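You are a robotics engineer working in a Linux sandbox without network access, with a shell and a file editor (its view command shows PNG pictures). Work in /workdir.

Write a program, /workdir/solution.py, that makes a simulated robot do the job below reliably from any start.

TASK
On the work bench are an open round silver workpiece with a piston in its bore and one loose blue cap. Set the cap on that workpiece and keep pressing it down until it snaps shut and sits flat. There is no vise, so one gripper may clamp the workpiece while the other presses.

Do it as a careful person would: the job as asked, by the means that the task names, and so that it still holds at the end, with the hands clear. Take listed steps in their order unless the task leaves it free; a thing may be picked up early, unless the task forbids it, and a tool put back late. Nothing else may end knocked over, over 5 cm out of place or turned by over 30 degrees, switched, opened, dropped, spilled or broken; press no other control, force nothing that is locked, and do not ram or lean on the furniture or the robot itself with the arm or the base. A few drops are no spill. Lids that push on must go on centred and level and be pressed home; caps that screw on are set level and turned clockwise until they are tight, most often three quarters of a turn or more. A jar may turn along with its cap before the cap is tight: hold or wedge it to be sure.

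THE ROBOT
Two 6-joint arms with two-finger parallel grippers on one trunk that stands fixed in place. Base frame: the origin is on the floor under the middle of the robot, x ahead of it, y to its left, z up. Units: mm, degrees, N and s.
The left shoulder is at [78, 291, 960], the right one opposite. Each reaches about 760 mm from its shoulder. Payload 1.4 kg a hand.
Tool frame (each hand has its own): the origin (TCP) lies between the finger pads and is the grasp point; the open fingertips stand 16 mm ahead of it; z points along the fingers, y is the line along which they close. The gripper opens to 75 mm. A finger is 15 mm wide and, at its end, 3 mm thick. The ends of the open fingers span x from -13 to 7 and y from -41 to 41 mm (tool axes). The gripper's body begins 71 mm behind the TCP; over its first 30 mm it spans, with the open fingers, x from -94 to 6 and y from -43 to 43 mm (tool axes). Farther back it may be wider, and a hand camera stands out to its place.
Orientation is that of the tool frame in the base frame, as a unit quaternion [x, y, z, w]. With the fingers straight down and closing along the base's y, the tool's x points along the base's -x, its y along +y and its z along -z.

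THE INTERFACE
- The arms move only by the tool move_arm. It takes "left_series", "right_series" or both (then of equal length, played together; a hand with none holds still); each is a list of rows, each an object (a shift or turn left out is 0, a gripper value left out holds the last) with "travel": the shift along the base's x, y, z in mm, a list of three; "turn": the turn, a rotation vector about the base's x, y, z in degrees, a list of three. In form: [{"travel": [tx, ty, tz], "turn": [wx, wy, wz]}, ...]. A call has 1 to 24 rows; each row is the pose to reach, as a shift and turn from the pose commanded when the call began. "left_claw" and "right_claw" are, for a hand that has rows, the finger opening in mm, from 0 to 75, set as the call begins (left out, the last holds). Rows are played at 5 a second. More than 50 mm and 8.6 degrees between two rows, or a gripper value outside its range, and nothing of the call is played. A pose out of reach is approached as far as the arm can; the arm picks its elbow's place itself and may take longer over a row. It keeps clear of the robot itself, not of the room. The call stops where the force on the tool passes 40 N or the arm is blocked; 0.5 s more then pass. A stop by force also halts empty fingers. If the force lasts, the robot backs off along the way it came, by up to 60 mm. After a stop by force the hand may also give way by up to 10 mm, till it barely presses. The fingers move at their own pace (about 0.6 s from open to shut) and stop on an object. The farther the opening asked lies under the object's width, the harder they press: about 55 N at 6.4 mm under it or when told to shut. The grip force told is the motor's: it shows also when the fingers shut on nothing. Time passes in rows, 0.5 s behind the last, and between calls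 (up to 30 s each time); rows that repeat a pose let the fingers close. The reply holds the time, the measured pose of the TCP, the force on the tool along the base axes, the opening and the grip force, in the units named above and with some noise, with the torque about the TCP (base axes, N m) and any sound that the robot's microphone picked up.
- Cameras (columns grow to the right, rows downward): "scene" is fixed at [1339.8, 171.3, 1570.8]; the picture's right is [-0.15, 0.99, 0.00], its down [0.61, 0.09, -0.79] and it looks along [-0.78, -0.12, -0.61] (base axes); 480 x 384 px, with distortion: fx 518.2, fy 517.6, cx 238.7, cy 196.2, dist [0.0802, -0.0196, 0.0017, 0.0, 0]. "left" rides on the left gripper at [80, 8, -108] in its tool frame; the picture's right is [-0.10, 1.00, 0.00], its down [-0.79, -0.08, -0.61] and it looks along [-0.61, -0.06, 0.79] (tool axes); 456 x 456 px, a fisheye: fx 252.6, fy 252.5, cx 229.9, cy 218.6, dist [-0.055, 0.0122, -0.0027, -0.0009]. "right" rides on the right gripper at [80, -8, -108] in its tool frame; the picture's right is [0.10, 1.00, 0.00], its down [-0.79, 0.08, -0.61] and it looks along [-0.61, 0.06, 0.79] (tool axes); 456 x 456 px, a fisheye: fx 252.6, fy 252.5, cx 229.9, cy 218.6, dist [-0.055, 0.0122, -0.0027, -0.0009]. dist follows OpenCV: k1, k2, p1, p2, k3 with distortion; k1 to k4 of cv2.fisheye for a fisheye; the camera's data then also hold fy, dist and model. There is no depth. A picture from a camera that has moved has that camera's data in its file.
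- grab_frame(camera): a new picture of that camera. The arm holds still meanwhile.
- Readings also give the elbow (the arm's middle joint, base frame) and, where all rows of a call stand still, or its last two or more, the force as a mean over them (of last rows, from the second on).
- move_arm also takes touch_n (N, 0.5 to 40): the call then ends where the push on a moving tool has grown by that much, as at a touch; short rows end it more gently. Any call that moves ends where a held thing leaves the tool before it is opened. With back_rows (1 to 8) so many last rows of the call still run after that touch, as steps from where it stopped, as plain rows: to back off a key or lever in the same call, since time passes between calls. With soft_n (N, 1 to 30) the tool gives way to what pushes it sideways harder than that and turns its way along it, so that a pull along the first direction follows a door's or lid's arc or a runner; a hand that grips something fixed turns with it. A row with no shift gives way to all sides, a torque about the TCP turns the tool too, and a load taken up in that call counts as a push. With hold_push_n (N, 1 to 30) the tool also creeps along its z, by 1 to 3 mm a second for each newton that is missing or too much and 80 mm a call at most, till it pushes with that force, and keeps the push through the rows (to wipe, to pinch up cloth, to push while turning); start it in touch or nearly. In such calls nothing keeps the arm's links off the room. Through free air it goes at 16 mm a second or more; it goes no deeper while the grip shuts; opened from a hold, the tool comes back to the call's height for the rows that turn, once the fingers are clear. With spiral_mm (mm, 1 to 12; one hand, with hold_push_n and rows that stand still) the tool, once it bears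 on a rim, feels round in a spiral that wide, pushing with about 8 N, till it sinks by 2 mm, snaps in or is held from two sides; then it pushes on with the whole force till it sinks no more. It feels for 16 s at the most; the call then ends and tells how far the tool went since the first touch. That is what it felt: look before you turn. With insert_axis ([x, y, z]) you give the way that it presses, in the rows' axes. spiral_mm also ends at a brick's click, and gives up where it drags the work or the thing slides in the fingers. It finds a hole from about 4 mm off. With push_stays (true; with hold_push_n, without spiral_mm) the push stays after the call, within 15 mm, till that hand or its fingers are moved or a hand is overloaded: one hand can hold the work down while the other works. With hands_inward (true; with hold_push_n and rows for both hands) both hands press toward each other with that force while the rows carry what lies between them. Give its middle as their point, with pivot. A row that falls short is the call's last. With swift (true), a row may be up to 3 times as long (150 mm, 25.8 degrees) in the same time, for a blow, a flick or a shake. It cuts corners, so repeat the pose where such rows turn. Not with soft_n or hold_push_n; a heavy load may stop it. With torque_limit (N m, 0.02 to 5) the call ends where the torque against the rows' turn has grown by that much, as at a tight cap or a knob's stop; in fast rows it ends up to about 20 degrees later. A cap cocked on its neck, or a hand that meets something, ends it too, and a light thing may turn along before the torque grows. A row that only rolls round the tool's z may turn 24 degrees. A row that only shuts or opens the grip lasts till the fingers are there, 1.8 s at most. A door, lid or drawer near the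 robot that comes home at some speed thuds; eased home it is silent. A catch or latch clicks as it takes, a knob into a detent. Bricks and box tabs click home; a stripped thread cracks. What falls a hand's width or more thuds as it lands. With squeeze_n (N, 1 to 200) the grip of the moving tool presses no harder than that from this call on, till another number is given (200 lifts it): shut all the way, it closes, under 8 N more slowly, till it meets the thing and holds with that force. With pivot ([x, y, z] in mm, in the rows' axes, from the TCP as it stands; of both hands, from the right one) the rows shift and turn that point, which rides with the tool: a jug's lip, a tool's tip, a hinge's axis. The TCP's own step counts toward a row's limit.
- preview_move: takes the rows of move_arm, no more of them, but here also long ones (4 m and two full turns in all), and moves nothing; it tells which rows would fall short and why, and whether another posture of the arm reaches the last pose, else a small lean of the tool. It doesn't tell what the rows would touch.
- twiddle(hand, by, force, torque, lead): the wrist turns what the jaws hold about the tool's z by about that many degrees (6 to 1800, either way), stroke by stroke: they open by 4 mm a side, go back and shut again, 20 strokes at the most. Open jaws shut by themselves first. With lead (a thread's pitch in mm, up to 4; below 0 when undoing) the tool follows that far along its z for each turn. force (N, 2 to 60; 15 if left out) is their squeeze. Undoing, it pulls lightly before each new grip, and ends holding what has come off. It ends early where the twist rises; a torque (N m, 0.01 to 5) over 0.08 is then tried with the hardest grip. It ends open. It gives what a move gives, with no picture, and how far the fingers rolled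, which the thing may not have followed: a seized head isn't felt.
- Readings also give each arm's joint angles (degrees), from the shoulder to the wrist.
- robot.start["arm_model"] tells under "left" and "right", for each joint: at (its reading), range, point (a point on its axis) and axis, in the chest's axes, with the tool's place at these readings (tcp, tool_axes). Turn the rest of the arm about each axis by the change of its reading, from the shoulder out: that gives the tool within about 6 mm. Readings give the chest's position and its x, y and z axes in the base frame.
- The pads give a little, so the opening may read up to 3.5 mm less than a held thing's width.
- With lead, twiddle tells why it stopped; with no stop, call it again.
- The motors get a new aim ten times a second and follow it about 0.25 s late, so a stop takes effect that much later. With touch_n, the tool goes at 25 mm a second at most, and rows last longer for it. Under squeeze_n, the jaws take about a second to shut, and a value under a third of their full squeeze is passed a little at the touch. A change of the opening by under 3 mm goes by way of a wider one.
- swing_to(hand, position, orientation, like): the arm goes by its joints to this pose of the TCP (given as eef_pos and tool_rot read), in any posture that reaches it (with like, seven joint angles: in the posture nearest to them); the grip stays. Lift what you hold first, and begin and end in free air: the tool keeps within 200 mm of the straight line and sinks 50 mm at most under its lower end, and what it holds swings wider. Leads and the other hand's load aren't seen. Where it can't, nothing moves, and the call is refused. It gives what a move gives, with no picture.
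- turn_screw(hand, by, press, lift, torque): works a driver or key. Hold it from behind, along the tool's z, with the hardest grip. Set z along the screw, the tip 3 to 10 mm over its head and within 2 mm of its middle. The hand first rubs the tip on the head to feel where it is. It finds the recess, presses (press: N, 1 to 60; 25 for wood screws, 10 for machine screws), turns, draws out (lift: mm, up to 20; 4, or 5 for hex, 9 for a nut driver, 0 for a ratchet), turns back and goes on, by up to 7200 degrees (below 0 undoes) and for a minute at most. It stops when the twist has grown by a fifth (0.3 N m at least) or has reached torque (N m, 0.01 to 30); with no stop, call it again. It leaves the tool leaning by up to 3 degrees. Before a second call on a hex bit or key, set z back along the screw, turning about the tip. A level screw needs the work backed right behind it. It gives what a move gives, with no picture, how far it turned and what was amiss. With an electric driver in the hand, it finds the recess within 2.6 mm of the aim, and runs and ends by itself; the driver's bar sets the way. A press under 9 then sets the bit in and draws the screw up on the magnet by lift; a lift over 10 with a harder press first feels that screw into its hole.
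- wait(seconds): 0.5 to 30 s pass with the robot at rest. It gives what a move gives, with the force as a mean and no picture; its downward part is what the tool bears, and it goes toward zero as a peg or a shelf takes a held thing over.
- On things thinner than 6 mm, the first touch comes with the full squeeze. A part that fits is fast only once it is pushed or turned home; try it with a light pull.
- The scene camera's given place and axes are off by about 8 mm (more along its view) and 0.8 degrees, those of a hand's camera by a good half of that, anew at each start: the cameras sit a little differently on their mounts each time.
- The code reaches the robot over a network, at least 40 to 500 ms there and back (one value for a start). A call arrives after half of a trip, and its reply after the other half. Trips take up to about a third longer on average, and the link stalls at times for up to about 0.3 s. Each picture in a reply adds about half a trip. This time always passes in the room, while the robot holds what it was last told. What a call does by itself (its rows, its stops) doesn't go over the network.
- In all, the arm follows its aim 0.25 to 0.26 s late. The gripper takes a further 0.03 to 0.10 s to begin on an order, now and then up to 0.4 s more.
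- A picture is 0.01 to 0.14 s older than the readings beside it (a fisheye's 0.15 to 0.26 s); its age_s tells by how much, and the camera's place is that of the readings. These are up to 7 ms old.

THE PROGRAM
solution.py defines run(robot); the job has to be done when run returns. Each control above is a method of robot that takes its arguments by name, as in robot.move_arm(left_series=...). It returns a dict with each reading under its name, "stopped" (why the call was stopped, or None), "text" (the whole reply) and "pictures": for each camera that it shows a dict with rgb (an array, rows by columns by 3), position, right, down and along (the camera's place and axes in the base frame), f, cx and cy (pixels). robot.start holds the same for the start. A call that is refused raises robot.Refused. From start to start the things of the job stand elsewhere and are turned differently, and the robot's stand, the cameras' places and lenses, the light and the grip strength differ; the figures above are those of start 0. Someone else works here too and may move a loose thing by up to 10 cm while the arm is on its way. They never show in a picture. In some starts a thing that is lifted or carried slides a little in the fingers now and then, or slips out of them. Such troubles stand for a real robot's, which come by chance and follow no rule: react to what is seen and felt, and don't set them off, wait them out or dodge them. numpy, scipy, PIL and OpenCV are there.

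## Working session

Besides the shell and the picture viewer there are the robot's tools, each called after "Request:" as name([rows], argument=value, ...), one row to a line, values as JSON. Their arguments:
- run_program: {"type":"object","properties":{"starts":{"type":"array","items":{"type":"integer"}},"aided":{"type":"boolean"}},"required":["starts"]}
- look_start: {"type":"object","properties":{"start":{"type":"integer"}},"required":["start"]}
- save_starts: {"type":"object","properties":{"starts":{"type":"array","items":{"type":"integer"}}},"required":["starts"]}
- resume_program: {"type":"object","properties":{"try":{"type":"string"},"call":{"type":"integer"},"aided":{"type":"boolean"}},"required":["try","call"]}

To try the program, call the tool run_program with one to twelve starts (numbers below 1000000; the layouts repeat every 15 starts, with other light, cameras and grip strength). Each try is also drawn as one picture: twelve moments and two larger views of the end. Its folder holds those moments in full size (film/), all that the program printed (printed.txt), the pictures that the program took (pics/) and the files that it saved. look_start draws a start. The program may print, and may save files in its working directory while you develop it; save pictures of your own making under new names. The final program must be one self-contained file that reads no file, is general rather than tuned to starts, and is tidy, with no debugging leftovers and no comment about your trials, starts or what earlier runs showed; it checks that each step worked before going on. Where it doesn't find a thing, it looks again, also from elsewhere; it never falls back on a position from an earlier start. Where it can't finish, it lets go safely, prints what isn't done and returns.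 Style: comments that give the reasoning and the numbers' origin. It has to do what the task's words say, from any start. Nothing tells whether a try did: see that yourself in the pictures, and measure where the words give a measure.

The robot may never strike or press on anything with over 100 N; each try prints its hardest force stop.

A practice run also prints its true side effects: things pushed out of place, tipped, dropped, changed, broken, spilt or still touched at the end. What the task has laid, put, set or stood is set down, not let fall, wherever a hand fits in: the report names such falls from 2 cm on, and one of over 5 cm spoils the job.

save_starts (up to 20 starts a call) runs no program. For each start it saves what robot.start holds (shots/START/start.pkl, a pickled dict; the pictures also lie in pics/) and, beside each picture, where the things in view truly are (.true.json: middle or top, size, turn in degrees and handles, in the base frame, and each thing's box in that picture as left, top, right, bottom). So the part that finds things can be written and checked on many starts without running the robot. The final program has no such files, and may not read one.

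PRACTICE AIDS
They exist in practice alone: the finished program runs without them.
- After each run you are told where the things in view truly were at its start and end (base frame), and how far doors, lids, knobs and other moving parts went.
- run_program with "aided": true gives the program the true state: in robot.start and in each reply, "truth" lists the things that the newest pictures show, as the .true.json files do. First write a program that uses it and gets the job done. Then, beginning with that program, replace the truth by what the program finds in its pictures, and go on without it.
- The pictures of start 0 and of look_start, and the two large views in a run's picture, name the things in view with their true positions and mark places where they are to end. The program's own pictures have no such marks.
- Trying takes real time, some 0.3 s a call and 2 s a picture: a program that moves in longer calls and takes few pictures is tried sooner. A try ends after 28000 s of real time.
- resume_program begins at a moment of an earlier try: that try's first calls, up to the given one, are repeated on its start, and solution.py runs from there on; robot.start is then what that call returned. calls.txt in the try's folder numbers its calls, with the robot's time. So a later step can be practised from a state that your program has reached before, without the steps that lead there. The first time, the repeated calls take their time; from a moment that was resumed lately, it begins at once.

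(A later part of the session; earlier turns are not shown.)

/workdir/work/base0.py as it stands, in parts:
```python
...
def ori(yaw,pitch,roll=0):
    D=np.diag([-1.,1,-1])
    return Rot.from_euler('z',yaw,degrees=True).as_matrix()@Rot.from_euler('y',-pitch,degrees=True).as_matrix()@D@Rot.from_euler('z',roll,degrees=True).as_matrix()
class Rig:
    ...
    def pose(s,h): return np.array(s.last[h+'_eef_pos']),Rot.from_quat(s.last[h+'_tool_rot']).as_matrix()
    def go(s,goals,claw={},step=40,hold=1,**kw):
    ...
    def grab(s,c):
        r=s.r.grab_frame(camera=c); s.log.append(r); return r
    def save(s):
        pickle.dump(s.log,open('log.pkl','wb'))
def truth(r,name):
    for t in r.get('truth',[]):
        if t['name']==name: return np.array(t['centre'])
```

Request:
run_program(starts=[3], aided=true)

```text
start 3: the program ran to its end; ended at 12 s after 12 calls; force stops 0; side effects: none; picture: runs/003_start3/film.png
truly, at the start (base frame, mm): capped workpiece middle [573.0, 50.0, 797.0], turned -90.0 degrees; fitted piston middle [573.0, 50.0, 800.0], turned -170.0 degrees; cap middle [610.0, -80.0, 791.0], turned -90.0 degrees
truly, at the end (base frame, mm): capped workpiece middle [573.0, 50.0, 797.0], turned -90.0 degrees; cap middle [610.0, -80.0, 791.0], turned -90.0 degrees; fitted piston middle [573.0, 50.0, 800.0], turned -170.0 degrees; sponge middle [793.0, 20.0, 801.0]; hex key middle [810.0, -160.0, 787.0], turned -70.0 degrees; steel parts dish middle [828.0, 150.0, 806.0], turned -90.0 degrees; piston middle [812.0, -278.0, 798.0], turned -90.0 degrees; cross screwdriver middle [903.0, -90.0, 800.0], turned -86.0 degrees; piston middle [826.0, -314.0, 798.0], turned -90.0 degrees; piston middle [872.0,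 -284.0, 798.0], turned -90.0 degrees; piston tray middle [845.0, -330.0, 793.0], turned -90.0 degrees; piston middle [809.0, -370.0, 798.0], turned -90.0 degrees; piston middle [877.0, -345.0, 798.0], turned -90.0 degrees; piston middle [851.0, -376.0, 798.0], turned -90.0 degrees
0, 791.0], 'size': [40.0, 40.0, 13.0], 'yaw': -90.0, 'tilt': 0, 'foot_top_z': [785.0, 798.0]}, {'name': 'fitted piston', 'centre': [573.0, 50.0, 800.0], 'size': [24.0, 24.0, 18.0], 'yaw': -170.0, 'tilt': 0, 'foot_top_z': [791.0, 809.0]}, {'name': 'sponge', 'centre': [793.0, 20.0, 801.0], 'corners': [[829.0, -20.0, 788.0], [816.0, 68.0, 788.0], [757.0, 60.0, 802.0], [770.0, -29.0, 814.0]], 'top_z': 817.0}, {'name': 'hex key', 'centre': [810.0, -160.0, 787.0], 'size': [95.0, 36.0, 5.0], 'yaw': -70.0, 'tilt': 0, 'foot_top_z': [785.0, 790.0], 'handles': [[793.0, -156.0, 787.0]]}, {'name': 'piston', 'centre': [812.0, -278.0, 798.0], 'size': [24.0, 24.0, 18.0], 'yaw': -90.0, 'tilt': 0, 'foot_top_z': [789.0, 807.0]}, {'name': 'steel parts dish', 'centre': [828.0, 150.0, 806.0], 'size': [150.0, 146.0, 42.0], 'yaw': -90.0, 'tilt': 0, 'foot_top_z': [785.0, 827.0]}, {'name': 'cross screwdriver', 'centre': [903.0, -90.0, 800.0], 'size': [204.0, 34.0, 31.0], 'yaw': -86.0, 'tilt': 0, 'foot_top_z': [785.0, 816.0], 'handles': [[899.0, -34.0, 800.0]]}, {'name': 'piston', 'centre': [826.0, -314.0, 798.0], 'size': [24.0, 24.0, 18.0], 'yaw': -90.0, 'tilt': 0, 'foot_top_z': [789.0, 807.0]}, {'name': 'piston', 'centre': [872.0, -284.0, 798.0], 'size': [24.0, 24.0, 18.0], 'yaw': -90.0, 'tilt': 0, 'foot_top_z': [789.0, 807.0]}, {'name': 'piston tray', 'centre': [845.0, -330.0, 793.0], 'size': [150.0, 110.0, 16.0], 'yaw': -90.0, 'tilt': 0, 'foot_top_z': [785.0, 801.0]}, {'name': 'piston', 'centre': [809.0, -370.0, 798.0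], 'size': [24.0, 24.0, 18.0], 'yaw': -90.0, 'tilt': 0, 'foot_top_z': [789.0, 807.0]}, {'name': 'piston', 'centre': [877.0, -345.0, 798.0], 'size': [24.0, 24.0, 18.0], 'yaw': -90.0, 'tilt': 0, 'foot_top_z': [789.0, 807.0]}, {'name': 'piston', 'centre': [851.0, -376.0, 798.0], 'size': [24.0, 24.0, 18.0], 'yaw': -90.0, 'tilt': 0, 'foot_top_z': [789.0, 807.0]}]
t 6.1 right cmd [586.1 -89.5 841.6] err [-4.3 -0.9  0.7] rerr [-0.3  0.7 -0. ] F [-5.5, -2.2, 0.1] w 74.9 0.0 q [21.9, 45.4, 0.0, 79.0, 16.2, 90.2, 0.1] None
t 6.1 left cmd [544.1  64.1 855.3] err [ 0.6 -0.6  8.3] rerr [-0.3 -0.3  0.2] F [0.4, -0.7, 1.2] w 75.1 0.0 q [26.0, 38.0, 0.0, 87.4, 14.2, 90.1, 0.3] None
t 9.6 right cmd [610. -80. 821.] err [0.4 1.3 5.4] rerr [ 0.2 -0.5 -0.1] F [-6.5, -2.0, 1.0] w 74.9 0.1 q [21.9, 53.2, 0.0, 69.0, 17.2, 90.2, 0.1] None
t 9.6 left cmd [573.  50. 827.] err [-1.9  0.2  4.3] rerr [-0.1  0.2  0.3] F [-5.5, 2.0, 0.7] w 75.1 0.1 q [26.0, 47.4, 0.0, 78.4, 14.2, 90.1, 0.3] None
```

```bash
cd /workdir; ls -R runs/003_start3 | head -50; cut -c1-260 runs/003_start3/printed.txt | head -60; cat runs/003_start3/calls.txt
```

```text
runs/003_start3:
calls.txt
film
film.png
log.pkl
pics
printed.txt
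solution.py

runs/003_start3/film:
00_0s.png
01_0s.png
02_3s.png
03_3s.png
04_3s.png
05_7s.png
06_7s.png
07_10s.png
08_10s.png
09_10s.png
10_12s.png
11_12s.png

runs/003_start3/pics:
000_left.json
000_left.png
000_right.json
000_right.png
000_scene.json
000_scene.png
002_scene.json
002_scene.png
003_left.json
003_left.png
004_right.json
004_right.png
006_scene.json
006_scene.png
007_left.json
007_left.png
008_right.json
008_right.png
010_scene.json
010_scene.png
011_left.json
011_left.png
012_right.json
012_right.png
[{'name': 'capped workpiece', 'centre': [573.0, 50.0, 797.0], 'size': [40.0, 40.0, 25.0], 'yaw': -90.0, 'tilt': 0, 'foot_top_z': [785.0, 810.0]}, {'name': 'fitted piston', 'centre': [573.0, 50.0, 800.0], 'size': [24.0, 24.0, 18.0], 'yaw': -170.0, 'tilt': 0, 'f
t 2.6 right cmd [574.2 -94.3 887. ] err [-2.8 -0.4  2.7] rerr [-0.1  0.1 -0.1] F [-5.6, -1.0, 0.8] w 74.9 0.1 q [21.9, 39.0, 0.0, 79.2, 21.8, 90.1, 0.1] None
t 2.6 left cmd [538.3  66.9 893. ] err [-4.4  1.2  1.7] rerr [0.2 0.5 0.3] F [-5.1, 2.1, -1.0] w 75.1 0.0 q [26.1, 33.8, 0.0, 86.4, 20.4, 90.1, 0.3] None
t: 2.6
left_eef_pos: [533.9, 68.1, 894.7]
left_tool_rot: [0.209, 0.918, -0.075, 0.329]
left_force: [-5.1, 2.1, -1.0]
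left_wrist_torque: [0.03, 0.02, 0.09]
left_grip_width: 75.1
left_grasp_force: 0.0
left_joint angles: [26.1, 33.8, 0.0, 86.4, 20.4, 90.1, 0.3]
left_elbow: [208.9, 227.9, 1179.2]
right_eef_pos: [571.4, -94.7, 889.7]
right_tool_rot: [-0.177, 0.923, 0.064, 0.335]
right_force: [-5.6, -1.0, 0.8]
right_wrist_torque: [-0.04, 0.01, -0.03]
right_grip_width: 74.9
right_grasp_force: 0.1
right_joint angles: [21.9, 39.0, 0.0, 79.2, 21.8, 90.1, 0.1]
right_elbow: [233.0, -230.1, 1163.2]
left joints allow a turn about the tool's z of: [120.0, -120.0]
right joints allow a turn about the tool's z of: [120.0, -120.0]
chest position: [-0.1, -0.0, 960.1]
chest axes: [[1.0, 0.0, 0.0], [0.0, 1.0, 0.0], [0.0, 0.0, 1.0]]
dict_keys(['stopped', 'text', 't', 'left_eef_pos', 'left_tool_rot', 'left_force', 'left_wrist_torque', 'left_grip_width', 'left_grasp_force', 'left_joint angles', 'left_elbow', 'right_eef_pos', 'right_tool_rot', 'right_force', 'right_wrist_torque', 'right_grip
taken
dict_keys(['stopped', 'text', 'taken', 'truth', 'pictures']) [{'name': 'capped workpiece', 'centre': [573.0, 50.0, 797.0], 'size': [40.0, 40.0, 25.0], 'yaw': -90.0, 'tilt': 0, 'foot_top_z': [785.0, 810.0]}, {'name': 'cap', 'centre': [610.0, -80.0, 791.0], 'siz
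t 6.1 right cmd [586.1 -89.5 841.6] err [-4.3 -0.9  0.7] rerr [-0.3  0.7 -0. ] F [-5.5, -2.2, 0.1] w 74.9 0.0 q [21.9, 45.4, 0.0, 79.0, 16.2, 90.2, 0.1] None
t 6.1 left cmd [544.1  64.1 855.3] err [ 0.6 -0.6  8.3] rerr [-0.3 -0.3  0.2] F [0.4, -0.7, 1.2] w 75.1 0.0 q [26.0, 38.0, 0.0, 87.4, 14.2, 90.1, 0.3] None
t 9.6 right cmd [610. -80. 821.] err [0.4 1.3 5.4] rerr [ 0.2 -0.5 -0.1] F [-6.5, -2.0, 1.0] w 74.9 0.1 q [21.9, 53.2, 0.0, 69.0, 17.2, 90.2, 0.1] None
t 9.6 left cmd [573.  50. 827.] err [-1.9  0.2  4.3] rerr [-0.1  0.2  0.3] F [-5.5, 2.0, 0.7] w 75.1 0.1 q [26.0, 47.4, 0.0, 78.4, 14.2, 90.1, 0.3] None
1 2.6 s move_arm
2 3.0 s grab_frame
3 3.7 s grab_frame
4 4.3 s grab_frame
5 6.1 s move_arm
6 6.5 s grab_frame
7 7.2 s grab_frame
8 7.8 s grab_frame
9 9.6 s move_arm
10 10.1 s grab_frame
11 10.8 s grab_frame
12 11.4 s grab_frame
```

View /workdir/runs/003_start3/film.png

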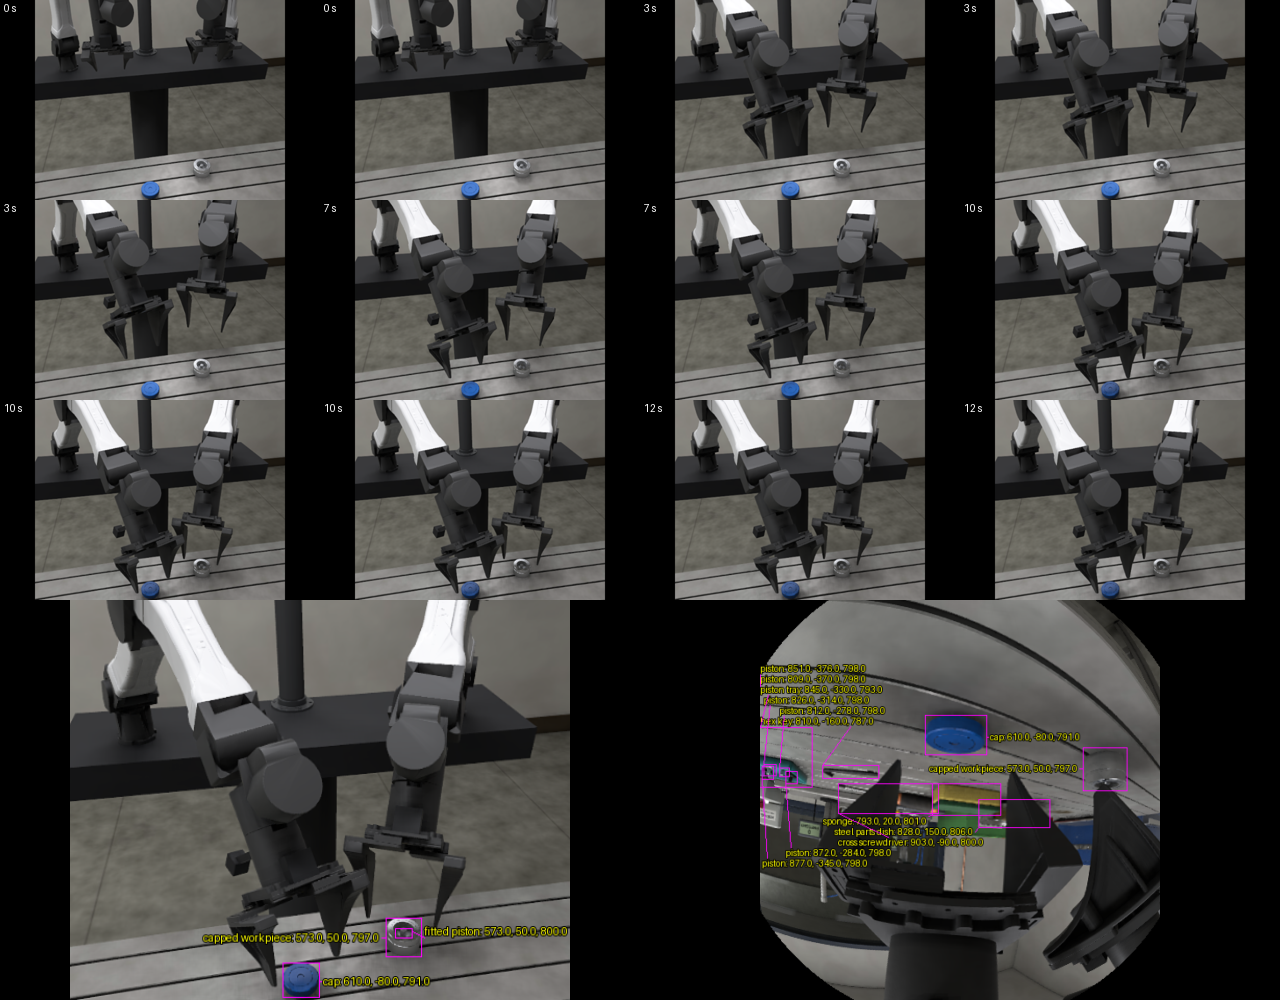

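```bash
cd /workdir; python3 -c "
from PIL import Image
W=Image.new('RGB',(1500,1000))
for k,n in enumerate(['004_right','008_right','012_right','003_left','007_left','011_left']):
    im=Image.open(f'runs/003_start3/pics/{n}.png').crop((128,70,328,270)).rotate(180).resize((500,500),Image.BICUBIC)
    W.paste(im,((k%3)*500,(k//3)*500))
W.save('work/a.png')
"
```

```text
(no output)
```

View /workdir/work/a.png

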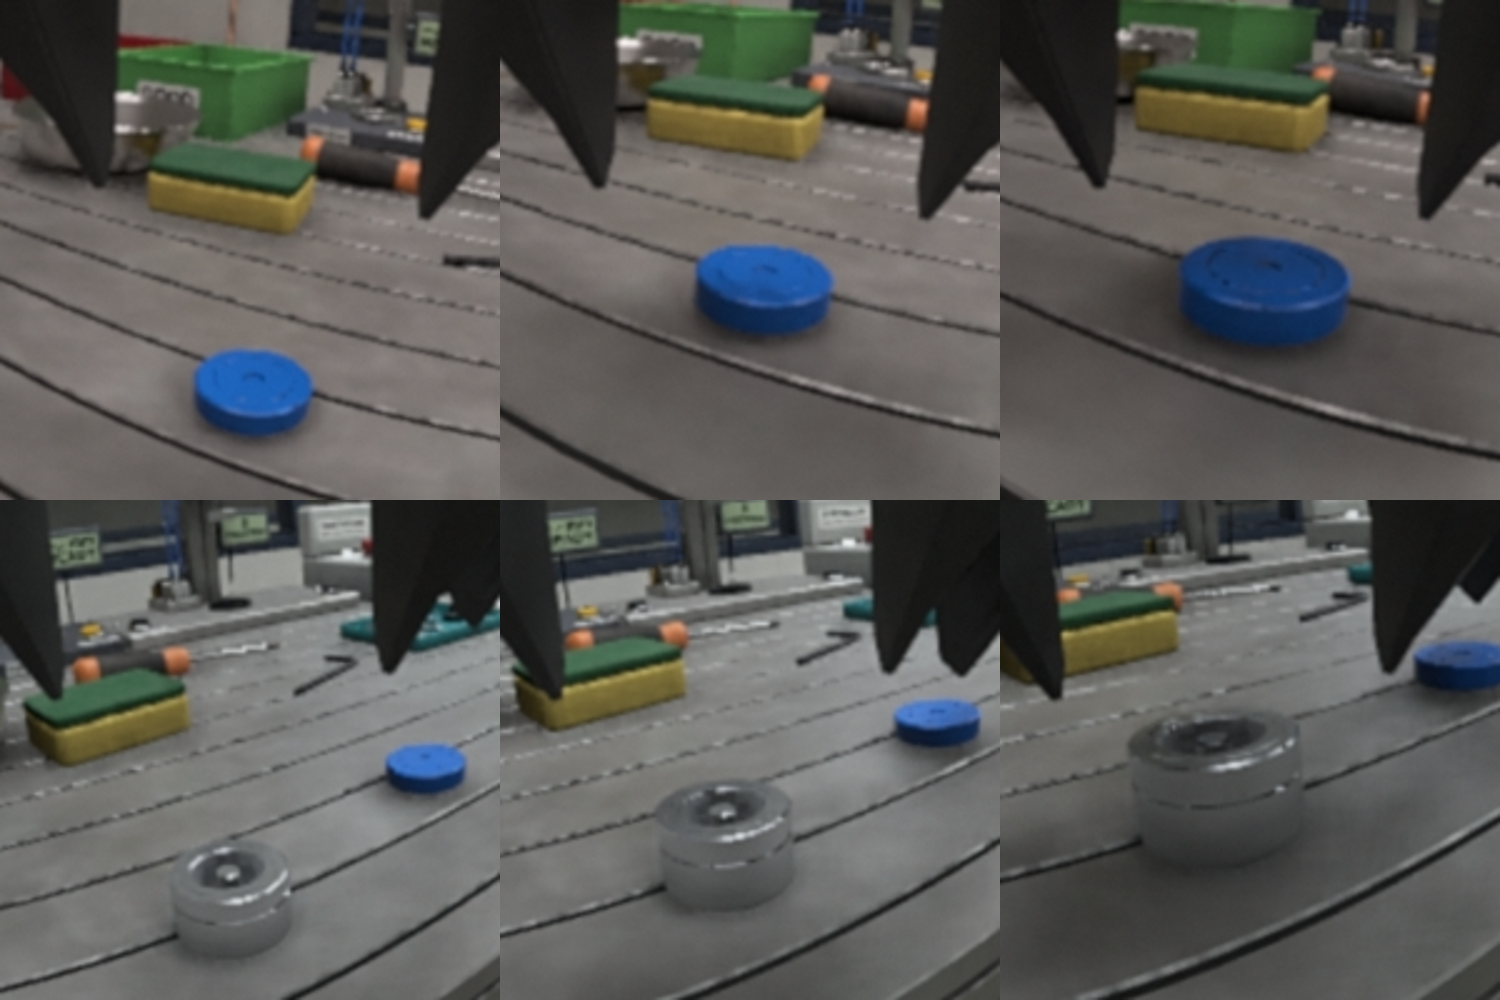

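```bash
cd /workdir; cat > work/vis0.py <<'E'
from scipy.optimize import least_squares
from scipy.ndimage import map_coordinates, gaussian_filter
class Cam:
    def __init__(s,p):
        s.rgb=p['rgb']; s.pos=np.array(p['position'],float)
        R=np.array([p['right'],p['down'],p['along']],float).T
        u,_,v=np.linalg.svd(R); s.R=u@v
        s.f=np.array([p['f'],p.get('fy',p['f'])]); s.c=np.array([p['cx'],p['cy']]); s.k=np.array(p['dist']); s.fish=p['model']=='fisheye'
    def proj(s,P):
        X=(np.asarray(P,float)-s.pos)@s.R
        k=s.k
        if s.fish:
            r=np.hypot(X[...,0],X[...,1])+1e-9; t=np.arctan2(r,X[...,2]); t2=t*t
            xy=X[...,:2]*(t*(1+t2*(k[0]+t2*(k[1]+t2*(k[2]+t2*k[3]))))/r)[...,None]
        else:
            x=X[...,0]/X[...,2]; y=X[...,1]/X[...,2]; r2=x*x+y*y; g=1+r2*(k[0]+r2*(k[1]+r2*k[4]))
            xy=np.stack([x*g+2*k[2]*x*y+k[3]*(r2+2*x*x),y*g+k[2]*(r2+2*y*y)+2*k[3]*x*y],-1)
        return xy*s.f+s.c
    def ray(s,uv):
        uv=np.asarray(uv,float); K=np.array([[s.f[0],0,s.c[0]],[0,s.f[1],s.c[1]],[0,0,1]])
        fn=cv2.fisheye.undistortPoints if s.fish else cv2.undistortPoints
        xy=fn(uv.reshape(-1,1,2),K,s.k).reshape(uv.shape)
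        d=np.concatenate([xy,np.ones(uv.shape[:-1]+(1,))],-1)@s.R.T
        return d/np.linalg.norm(d,axis=-1,keepdims=True)
    def hit(s,uv,z):
        d=s.ray(uv); return s.pos+d*((z-s.pos[2])/d[...,2])[...,None]
def blueness(rgb):
    a=rgb.astype(float); return (a[...,2]-a[...,0])/(a[...,2]+a[...,0]+20)
def basis(n):
    a=np.cross(n,[0,1,0.]); a/=np.linalg.norm(a); return a,np.cross(n,a)
def ring(c,n,r,h,N=90):
    a,b=basis(n); t=np.linspace(0,2*np.pi,N,endpoint=False)
    return c+n*h+r*(np.cos(t)[:,None]*a+np.sin(t)[:,None]*b)
E
cat > work/t1.py <<'E'
exec(open('work/base0.py').read()); exec(open('work/vis0.py').read())
from PIL import Image
L=pickle.load(open('runs/003_start3/log.pkl','rb'))
for r in L:
    for name,p in r['pictures'].items():
        c=Cam(p); B=blueness(c.rgb); uv=c.proj([610,-80,793.])
        n,lab,st,ce=cv2.connectedComponentsWithStats((B>0.25).astype(np.uint8))
        i=1+np.argmin(np.linalg.norm(ce[1:]-uv,axis=1)+1000*(st[1:,4]<100))
        cont=max(cv2.findContours(cv2.resize(B*cv2.dilate((lab==i).astype(np.uint8),np.ones((5,5))),None,fx=4,fy=4).__gt__(0.25).astype(np.uint8),cv2.RETR_EXTERNAL,cv2.CHAIN_APPROX_NONE)[0],key=len)[:,0]
        pts=(cont+.5)/4-.5
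        ang=np.linspace(0,2*np.pi,48,endpoint=False); D=np.c_[np.cos(ang),np.sin(ang)]
        sup=(pts@D.T).max(0)+.125
        def f(x):
            nn=np.array([x[3],x[4],1]); nn/=np.linalg.norm(nn)
            P=np.r_[ring(x[:3],nn,19.3,0),ring(x[:3],nn,20,-.7),ring(x[:3],nn,20,-x[5])]
            return (c.proj(P)@D.T).max(0)-sup
        s=least_squares(f,[610,-80,798,0,0,9.],x_scale=[1,1,1,.01,.01,1])
        print(name,c.pos,'fit',s.x[:3],np.degrees(s.x[3:5]),'th %.1f'%s.x[5],'rms %.2f'%np.sqrt(np.mean(s.fun**2)), 'dist %.0f'%np.linalg.norm(s.x[:3]-c.pos))
E
python3 work/t1.py
```

```text
scene [1019.3 -120.9 1280. ] fit [609.  -71.9 796.9] [9.3 0.7] th 7.5 rms 0.35 dist 636
left [419.5 132.3 927.3] fit [619.1 -80.  789.3] [-1.1  2.4] th 7.8 rms 0.27 dist 322
right [ 453.  -149.1  920. ] fit [616.1 -82.3 793.8] [-1.7 -2.5] th 8.1 rms 0.34 dist 217
scene [1019.3 -120.9 1280. ] fit [610.9 -72.3 799.1] [ 8.9 -1.7] th 7.2 rms 0.33 dist 633
left [429.9 127.5 893.7] fit [622.8 -83.5 788.9] [-0.3  1. ] th 8.6 rms 0.32 dist 305
right [ 463.9 -144.5  875.1] fit [620.  -81.1 793.2] [-0.4 -1.7] th 9.7 rms 0.34 dist 187
scene [1019.3 -120.9 1280. ] fit [596.5 -69.9 784.6] [-1.8  7.3] th 12.2 rms 0.37 dist 653
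left [456.6 114.4 862.7] fit [625.7 -86.1 791.2] [0.2 2. ] th 9.0 rms 0.39 dist 272
right [ 491.5 -133.2  856.4] fit [617.4 -82.1 794.1] [ 0.  -0.8] th 9.2 rms 0.20 dist 149
```

```bash
cd /workdir; cat > work/t2.py <<'E'
exec(open('work/base0.py').read()); exec(open('work/vis0.py').read())
from PIL import Image, ImageDraw
W=Image.new('RGB',(1600,1200))
for k,i in enumerate([0,1,2,6,9,16]):
    d=pickle.load(open(f'shots/{i}/start.pkl','rb'))
    h='right' if k<4 else 'left'
    c=Cam(d['pictures'][h]); p=np.array(d[h+'_eef_pos']); R=Rot.from_quat(d[h+'_tool_rot']).as_matrix()
    print(i,h,R.T@(c.pos-p), c.f,c.c, d[h+'_grip_width'])
    im=Image.fromarray((255*(c.rgb/255.)**.6).astype(np.uint8)).crop((130,160,330,260)).resize((800,400),Image.BICUBIC); dr=ImageDraw.Draw(im)
    for P in [(0,37.5,16),(0,-37.5,16),(0,37.5,0),(0,-37.5,0),(7,37.5,0),(7,-37.5,0)]:
        u=(c.proj(p+R@P)+.5-[130,160])*4; dr.ellipse([u[0]-2,u[1]-2,u[0]+2,u[1]+2],fill='red')
    W.paste(im,((k%2)*800,(k//2)*400))
W.save('work/a.png')
E
python3 work/t2.py
```

```text
0 right [  78.9   -8.5 -107.6] [252.6 252.5] [229.9 218.6] 75.2
1 right [  80.2   -7.1 -107.6] [252.6 252.5] [229.9 218.6] 74.8
2 right [  80.4   -9.1 -107.7] [252.6 252.5] [229.9 218.6] 74.9
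6 right [  79.2   -7.2 -107.4] [252.6 252.5] [229.9 218.6] 75.1
9 left [  80.5    7.9 -107.9] [252.6 252.5] [229.9 218.6] 75.1
16 left [  79.8    8.4 -107.6] [252.6 252.5] [229.9 218.6] 74.8
```

View /workdir/work/a.png

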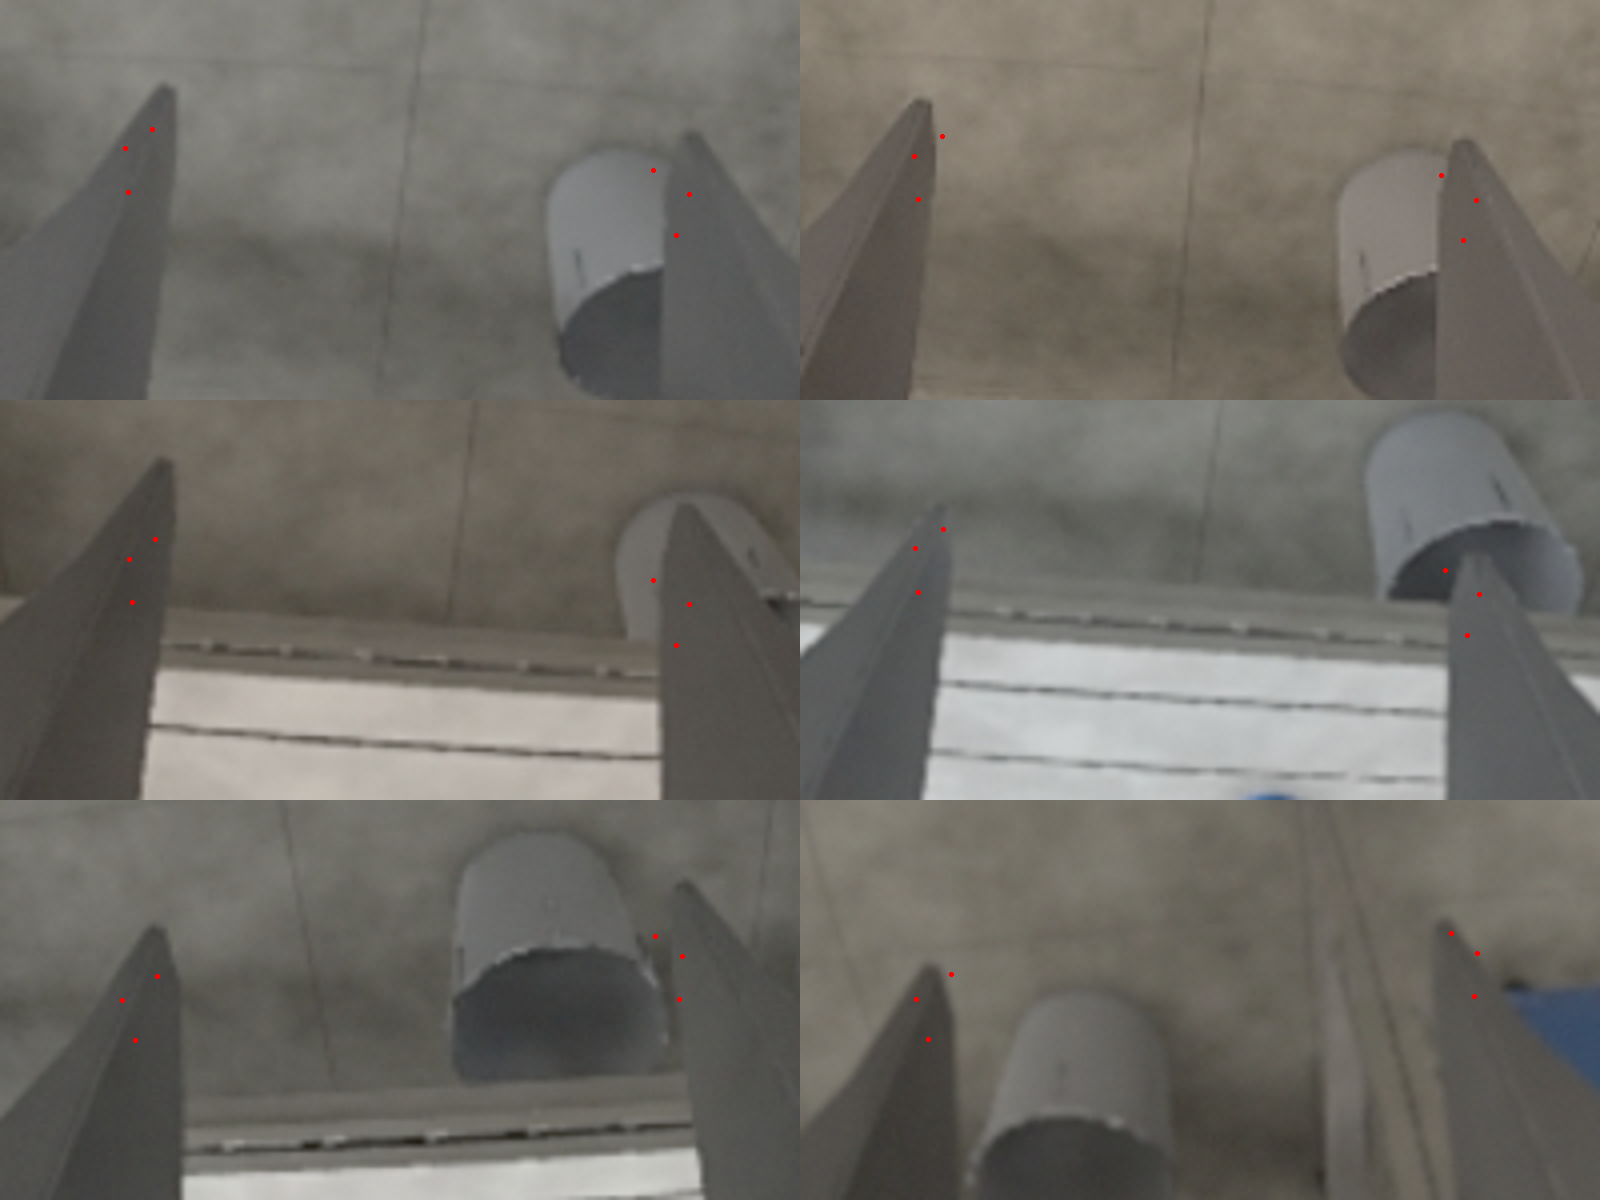

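```bash
cd /workdir; cat >> work/vis0.py <<'E'
def capfit(c,guess,tilt=False):
    B=blueness(c.rgb); uv=c.proj(guess)
    n,lab,st,ce=cv2.connectedComponentsWithStats((B>0.25).astype(np.uint8))
    i=1+np.argmin(np.linalg.norm(ce[1:]-uv,axis=1)+1000*(st[1:,4]<100))
    cont=max(cv2.findContours(cv2.resize(B*cv2.dilate((lab==i).astype(np.uint8),np.ones((5,5))),None,fx=4,fy=4).__gt__(0.25).astype(np.uint8),cv2.RETR_EXTERNAL,cv2.CHAIN_APPROX_NONE)[0],key=len)[:,0]
    pts=(cont+.5)/4-.5
    ang=np.linspace(0,2*np.pi,48,endpoint=False); D=np.c_[np.cos(ang),np.sin(ang)]
    sup=(pts@D.T).max(0)+.125
    def f(x):
        nn=np.array([x[3],x[4],1]); nn/=np.linalg.norm(nn)
        P=np.r_[ring(x[:3],nn,19.3,0),ring(x[:3],nn,20,-.7),ring(x[:3],nn,20,-9)]
        return np.r_[(c.proj(P)@D.T).max(0)-sup,x[3:5]*(1 if tilt else 30)]
    s=least_squares(f,[*guess,0,0],x_scale=[1,1,1,.01,.01])
    print('  capfit',s.x[:3],np.degrees(s.x[3:5]),'rms %.2f'%np.sqrt(np.mean(s.fun**2)))
    return s.x[:3]
def mount(c,p,R,uv,w=75):
    T=np.array([[6,w/2+1.5,16],[6,-w/2-1.5,16]])@R.T+p
    s=least_squares(lambda d:(c.proj(T-R@d)-uv).ravel(),np.zeros(3)); print('  mount',s.x,s.fun)
    return s.x
E
cat work/base0.py work/vis0.py > solution.py; cat >> solution.py <<'E'
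def run(robot):
    g=Rig(robot)
    cap=truth(robot.start,'cap'); wp=truth(robot.start,'capped workpiece')
    yr=np.degrees(np.arctan2(cap[1]+300,cap[0]-60))
    # side view of the right fingers
    Rl=ori(-30,30); pl=np.array([500,60,1000.])
    g.go({'right':(np.array([520,-60,950.]),ori(60,50)),'left':(pl,Rl)})
    g.go({'right':(np.array([510,45,960.]),ori(60,60))},claw={'right':0},hold=3)
    for c in ('scene','left','right'): r=g.grab(c); print(g.pose('left'),g.pose('right'))
    g.go({'right':(np.array([520,-60,950.]),ori(60,50))},claw={'right':75})
    Rr=ori(yr,38)
    g.go({'right':(cap+[0,0,40],Rr),'left':(np.array([520,60,900.]),ori(-40,40))})
    def see():
        c=Cam(g.grab('right')['pictures']['right']); p,R=g.pose('right'); print('  cam in tool',R.T@(c.pos-p))
        d=mount(c,p,R,np.array([[287.5,195.1],[157.5,182.3]])); c.pos=c.pos+R@d
        return capfit(c,cap)
    def exact(goal,n=3):
        for i in range(n):
            e=goal-g.pose('right')[0]
            if np.linalg.norm(e)<.7: break
            g.go({'right':(g.cmd['right'][0]+e,Rr)})
    top=see()
    tip=Rr@[6,0,16]
    exact(top+[0,0,5]-tip+Rr[:,2]*[1,1,0]*5)
    top=see()
    exact(top+[0,0,-9]-tip+Rr[:,2]*[1,1,0]*5)
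    top=see()
    g.go({'right':g.cmd['right']},claw={'right':0},hold=5,squeeze_n=25)
    for c in ('scene','left','right'): r=g.grab(c)
    print([t for t in r['truth'] if t['name']=='cap'])
    g.go({'right':(g.cmd['right'][0]+[0,0,60],Rr)})
    for c in ('scene','left','right'): r=g.grab(c)
    print([t for t in r['truth'] if t['name']=='cap'])
    g.go({'right':(np.array([560,-40,900.]),ori(30,38))})
    for c in ('scene','left','right'): r=g.grab(c)
    print([t for t in r['truth'] if t['name']=='cap'])
    g.save()
E
```

```text
(no output)
```

Request:
run_program(starts=[3], aided=true)

```text
start 3: the program ran to its end; ended at 35 s after 28 calls; force stops 0; side effects: capped silver/cap is still touched; picture: runs/004_start3/film.png
truly, at the start (base frame, mm): capped workpiece middle [573.0, 50.0, 797.0], turned -90.0 degrees; fitted piston middle [573.0, 50.0, 800.0], turned -170.0 degrees; cap middle [610.0, -80.0, 791.0], turned -90.0 degrees
truly, at the end (base frame, mm): capped workpiece middle [573.0, 50.0, 797.0], turned -90.0 degrees; cap middle [557.0, -42.0, 884.0], turned -82.0 degrees; fitted piston middle [573.0, 50.0, 800.0], turned -170.0 degrees; sponge middle [793.0, 20.0, 801.0]; hex key middle [810.0, -160.0, 787.0], turned -70.0 degrees; nut middle [841.0, 126.0, 803.0], turned -15.0 degrees; steel parts dish middle [828.0, 150.0, 806.0], turned -90.0 degrees; nut middle [835.0, 151.0, 803.0], turned -40.0 degrees; cross screwdriver middle [903.0, -90.0, 800.0], turned -86.0 degrees; piston middle [812.0, -278.0, 798.0], turned -90.0 degrees; piston middle [826.0, -314.0, 798.0], turned -90.0 degrees; piston middle [872.0, -284.0, 798.0], turned -90.0 degrees; piston tray middle [845.0, -330.0, 793.0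], turned -90.0 degrees; piston middle [809.0, -370.0, 798.0], turned -90.0 degrees
truly, parts that move: left press button slides from 0 (shut) to 4 (open) mm: -0 at the start, -0 to -0 on the way, -0 at the end; measure button slides from 0 (shut) to 4 (open) mm: -0 at the start, -0 to -0 on the way, -0 at the end
4  4.3] rerr [ 0.4 -0.4  0.4] F [-3.7, -1.7, 1.3] w 74.8 0.1 q [21.5, 53.9, 0.0, 64.7, 22.9, 89.5, -0.3] None
t 11.5 left cmd [520.  60. 900.] err [-0.1 -0.8  0.8] rerr [ 0.1 -0.1  0.1] F [-3.9, 0.3, -1.2] w 75.0 0.0 q [25.7, 31.7, 0.0, 88.3, 20.7, 81.0, -11.0] None
  cam in tool [  79.7   -6.1 -107.4]
  mount [ 1.6  3.  -2.9] [ 0.1 -1.1 -0.1  1.1]
  capfit [611.4 -77.9 796.1] [ 0.1 -0.9] rms 0.28
t 13.6 right cmd [608.8 -77.3 813.1] err [ 3.5 -0.8  9.4] rerr [ 0.5 -0.7  0.4] F [0.6, -0.8, 2.4] w 74.8 0.0 q [21.8, 55.4, 0.0, 65.2, 20.5, 89.6, -0.1] None
t 15.0 right cmd [606.  -77.9 808. ] err [ 1.6 -1.3  5.3] rerr [ 0.3 -0.2  0.4] F [1.1, -0.6, 1.1] w 74.8 0.0 q [21.9, 55.3, 0.0, 67.2, 19.1, 89.7, -0.1] None
t 16.3 right cmd [607.9 -77.4 812.1] err [-0.2 -1.2  2.3] rerr [ 0.3 -0.1  0.4] F [-6.4, -2.3, -0.2] w 74.8 0.1 q [21.9, 55.4, 0.0, 66.8, 19.6, 89.7, -0.1] None
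  cam in tool [  79.8   -6.6 -107.4]
  mount [ 1.4  3.5 -3. ] [ 0.1 -1.1 -0.1  1.1]
  capfit [613.3 -77.  795.1] [-0.5 -0.8] rms 0.20
t 18.5 right cmd [611.6 -76.5 800.1] err [-1.8 -1.5  2.5] rerr [0.1 0.2 0.3] F [-6.1, -2.9, 0.8] w 74.8 0.0 q [21.9, 57.3, 0.0, 65.7, 19.1, 89.7, -0.1] None
t 19.9 right cmd [613.3 -76.2 799.9] err [-0.7 -0.5  3.8] rerr [ 0.3 -0.1  0.4] F [-11.8, -5.0, 0.8] w 74.8 0.1 q [21.9, 57.7, 0.0, 64.9, 19.1, 89.7, -0.1] None
t 21.3 right cmd [612.1 -77.3 798.6] err [1.5 0.5 5.7] rerr [ 0.4 -0.4  0.4] F [1.2, 0.5, 2.4] w 74.8 0.1 q [21.9, 57.6, 0.0, 65.0, 18.9, 89.7, -0.1] None
  cam in tool [  80.    -6.3 -107.7]
  mount [ 1.2  3.3 -2.7] [ 0.1 -1.2 -0.1  1.2]
  capfit [613.8 -77.7 795.3] [-0.8 -1.1] rms 0.25
t 25.6 right cmd [612.1 -77.3 798.6] err [1.1 0.1 3.8] rerr [ 0.3 -0.4  0.2] F [-0.2, -0.9, 1.6] w 38.6 24.2 q [21.9, 57.8, 0.0, 65.2, 18.6, 89.9, 0.0] None
[{'name': 'cap', 'centre': [609.0, -80.0, 792.0], 'size': [40.0, 40.0, 13.0], 'yaw': -90.0, 'tilt': 0, 'foot_top_z': [785.0, 798.0]}]
t 29.3 right cmd [612.1 -77.3 858.6] err [ -2.3  -2.6 -12.9] rerr [-0.3  1.   0.1] F [9.0, 4.3, -2.2] w 38.6 24.7 q [21.8, 54.6, 0.0, 60.3, 28.1, 89.9, -0.1] None
[{'name': 'cap', 'centre': [606.0, -81.0, 835.0], 'size': [40.0, 40.0, 13.0], 'yaw': -90.0, 'tilt': 2, 'foot_top_z': [828.0, 842.0]}]
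t 33.0 right cmd [560. -40. 900.] err [ 0.5  0.5 -5.7] rerr [ 0.   0.2 -0.4] F [3.2, 1.3, -0.7] w 38.6 24.7 q [27.1, 43.8, 0.0, 68.9, 29.6, 88.3, -1.9] None
[{'name': 'cap', 'centre': [557.0, -42.0, 884.0], 'size': [40.0, 40.0, 13.0], 'yaw': -82.0, 'tilt': 1, 'foot_top_z': [877.0, 890.0]}]
```

```bash
cd /workdir; ls runs/004_start3/pics | grep png | tr '\n' ' '; head -12 runs/004_start3/printed.txt | cut -c1-200; cat > work/mont.py <<'E'
import sys,glob
from PIL import Image, ImageDraw
import numpy as np
def mont(files,out='work/a.png',cols=3,size=500,box=(128,90,328,290)):
    W=Image.new('RGB',(size*cols,size*((len(files)+cols-1)//cols)))
    for k,n in enumerate(files):
        im=Image.open(n).convert('RGB')
        if im.size[0]==456: im=(im.crop(box) if box else im).rotate(180)
        else: im=im.crop((120,144,360,384)) if box else im
        im=Image.fromarray((255*(np.array(im)/255.)**.7).astype(np.uint8)).resize((size,size),Image.BICUBIC)
        ImageDraw.Draw(im).text((3,3),n.replace('runs/','').replace('pics/',''),fill='yellow')
        W.paste(im,((k%cols)*size,(k//cols)*size))
    W.save(out)
if __name__=='__main__':
    d=glob.glob('runs/'+sys.argv[1]+'*')[0]
    mont([glob.glob(f'{d}/pics/{int(n):03d}_*.png')[0] for n in sys.argv[2:]])
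E
python3 work/mont.py 004 4 18 19 20 23 24
```

```text
000_left.png 000_right.png 000_scene.png 004_scene.png 005_left.png 006_right.png 010_right.png 014_right.png 019_right.png 022_scene.png 023_left.png 024_right.png 026_scene.png 027_left.png 028_right.png 030_scene.png 031_left.png 032_right.png t 3.2 right cmd [520. -60. 950.] err [-4.  -0.2  1.5] rerr [-0.3  0.3 -0.1] F [-5.6, -0.6, 0.0] w 74.9 0.1 q [20.8, 26.6, 0.0, 88.3, 22.8, 61.3, -27.8] None
t 3.2 left cmd [ 500.   60. 1000.] err [-2.   1.4  1.9] rerr [ 0.2 -0.2  0.2] F [-10.6, 5.3, -6.0] w 75.1 0.0 q [28.5, 34.8, 0.0, 56.4, 58.9, 89.4, -1.3] None
t 5.4 right cmd [510.  45. 960.] err [ 13.  -31.5  -9.4] rerr [-2.2  2.1 -5.1] F [0.1, -8.1, -0.4] w 0.0 39.9 q [28.8, 29.7, 0.0, 89.7, 6.6, 68.0, -14.6] None
(array([ 501.1,   87.5, 1000. ]), array([[-0.8,  0.5,  0.4],
       [ 0.4,  0.9, -0.2],
       [-0.5,  0. , -0.9]])) (array([523. ,  13.5, 950.6]), array([[-0.3, -0.8,  0.5],
       [-0.4,  0.6,  0.7],
       [-0.8,  0. , -0.5]]))
(array([ 501.1,   87.5, 1000. ]), array([[-0.8,  0.5,  0.4],
       [ 0.4,  0.9, -0.2],
       [-0.5,  0. , -0.9]])) (array([523. ,  13.5, 950.6]), array([[-0.3, -0.8,  0.5],
       [-0.4,  0.6,  0.7],Traceback (most recent call last):
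  File "/workdir/work/mont.py", line 16, in <module>
    mont([glob.glob(f'{d}/pics/{int(n):03d}_*.png')[0] for n in sys.argv[2:]])
          ~~~~~~~~~~~~~~~~~~~~~~~~~~~~~~~~~~~~~~~~~^^^
IndexError: list index out of range
```

View /workdir/work/a.png

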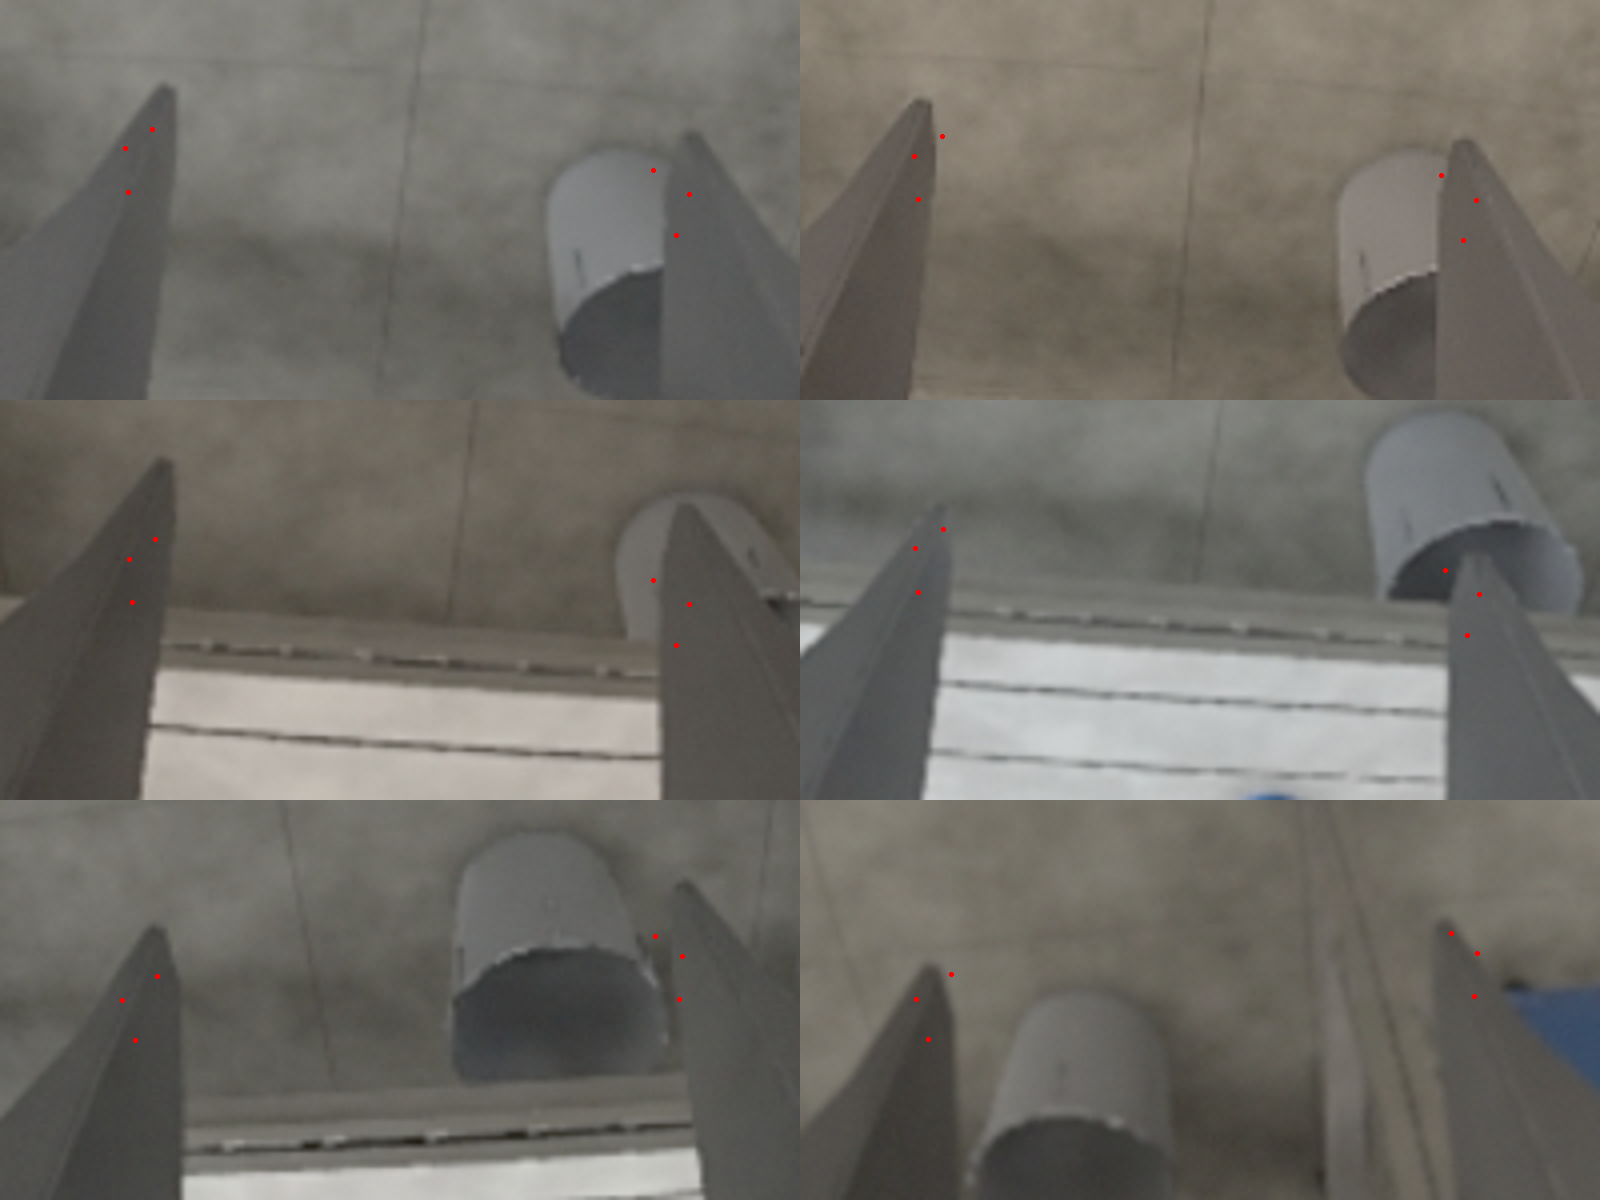

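```bash
cd /workdir; python3 work/mont.py 004 5 19 23 24 31 32
```

```text
(no output)
```

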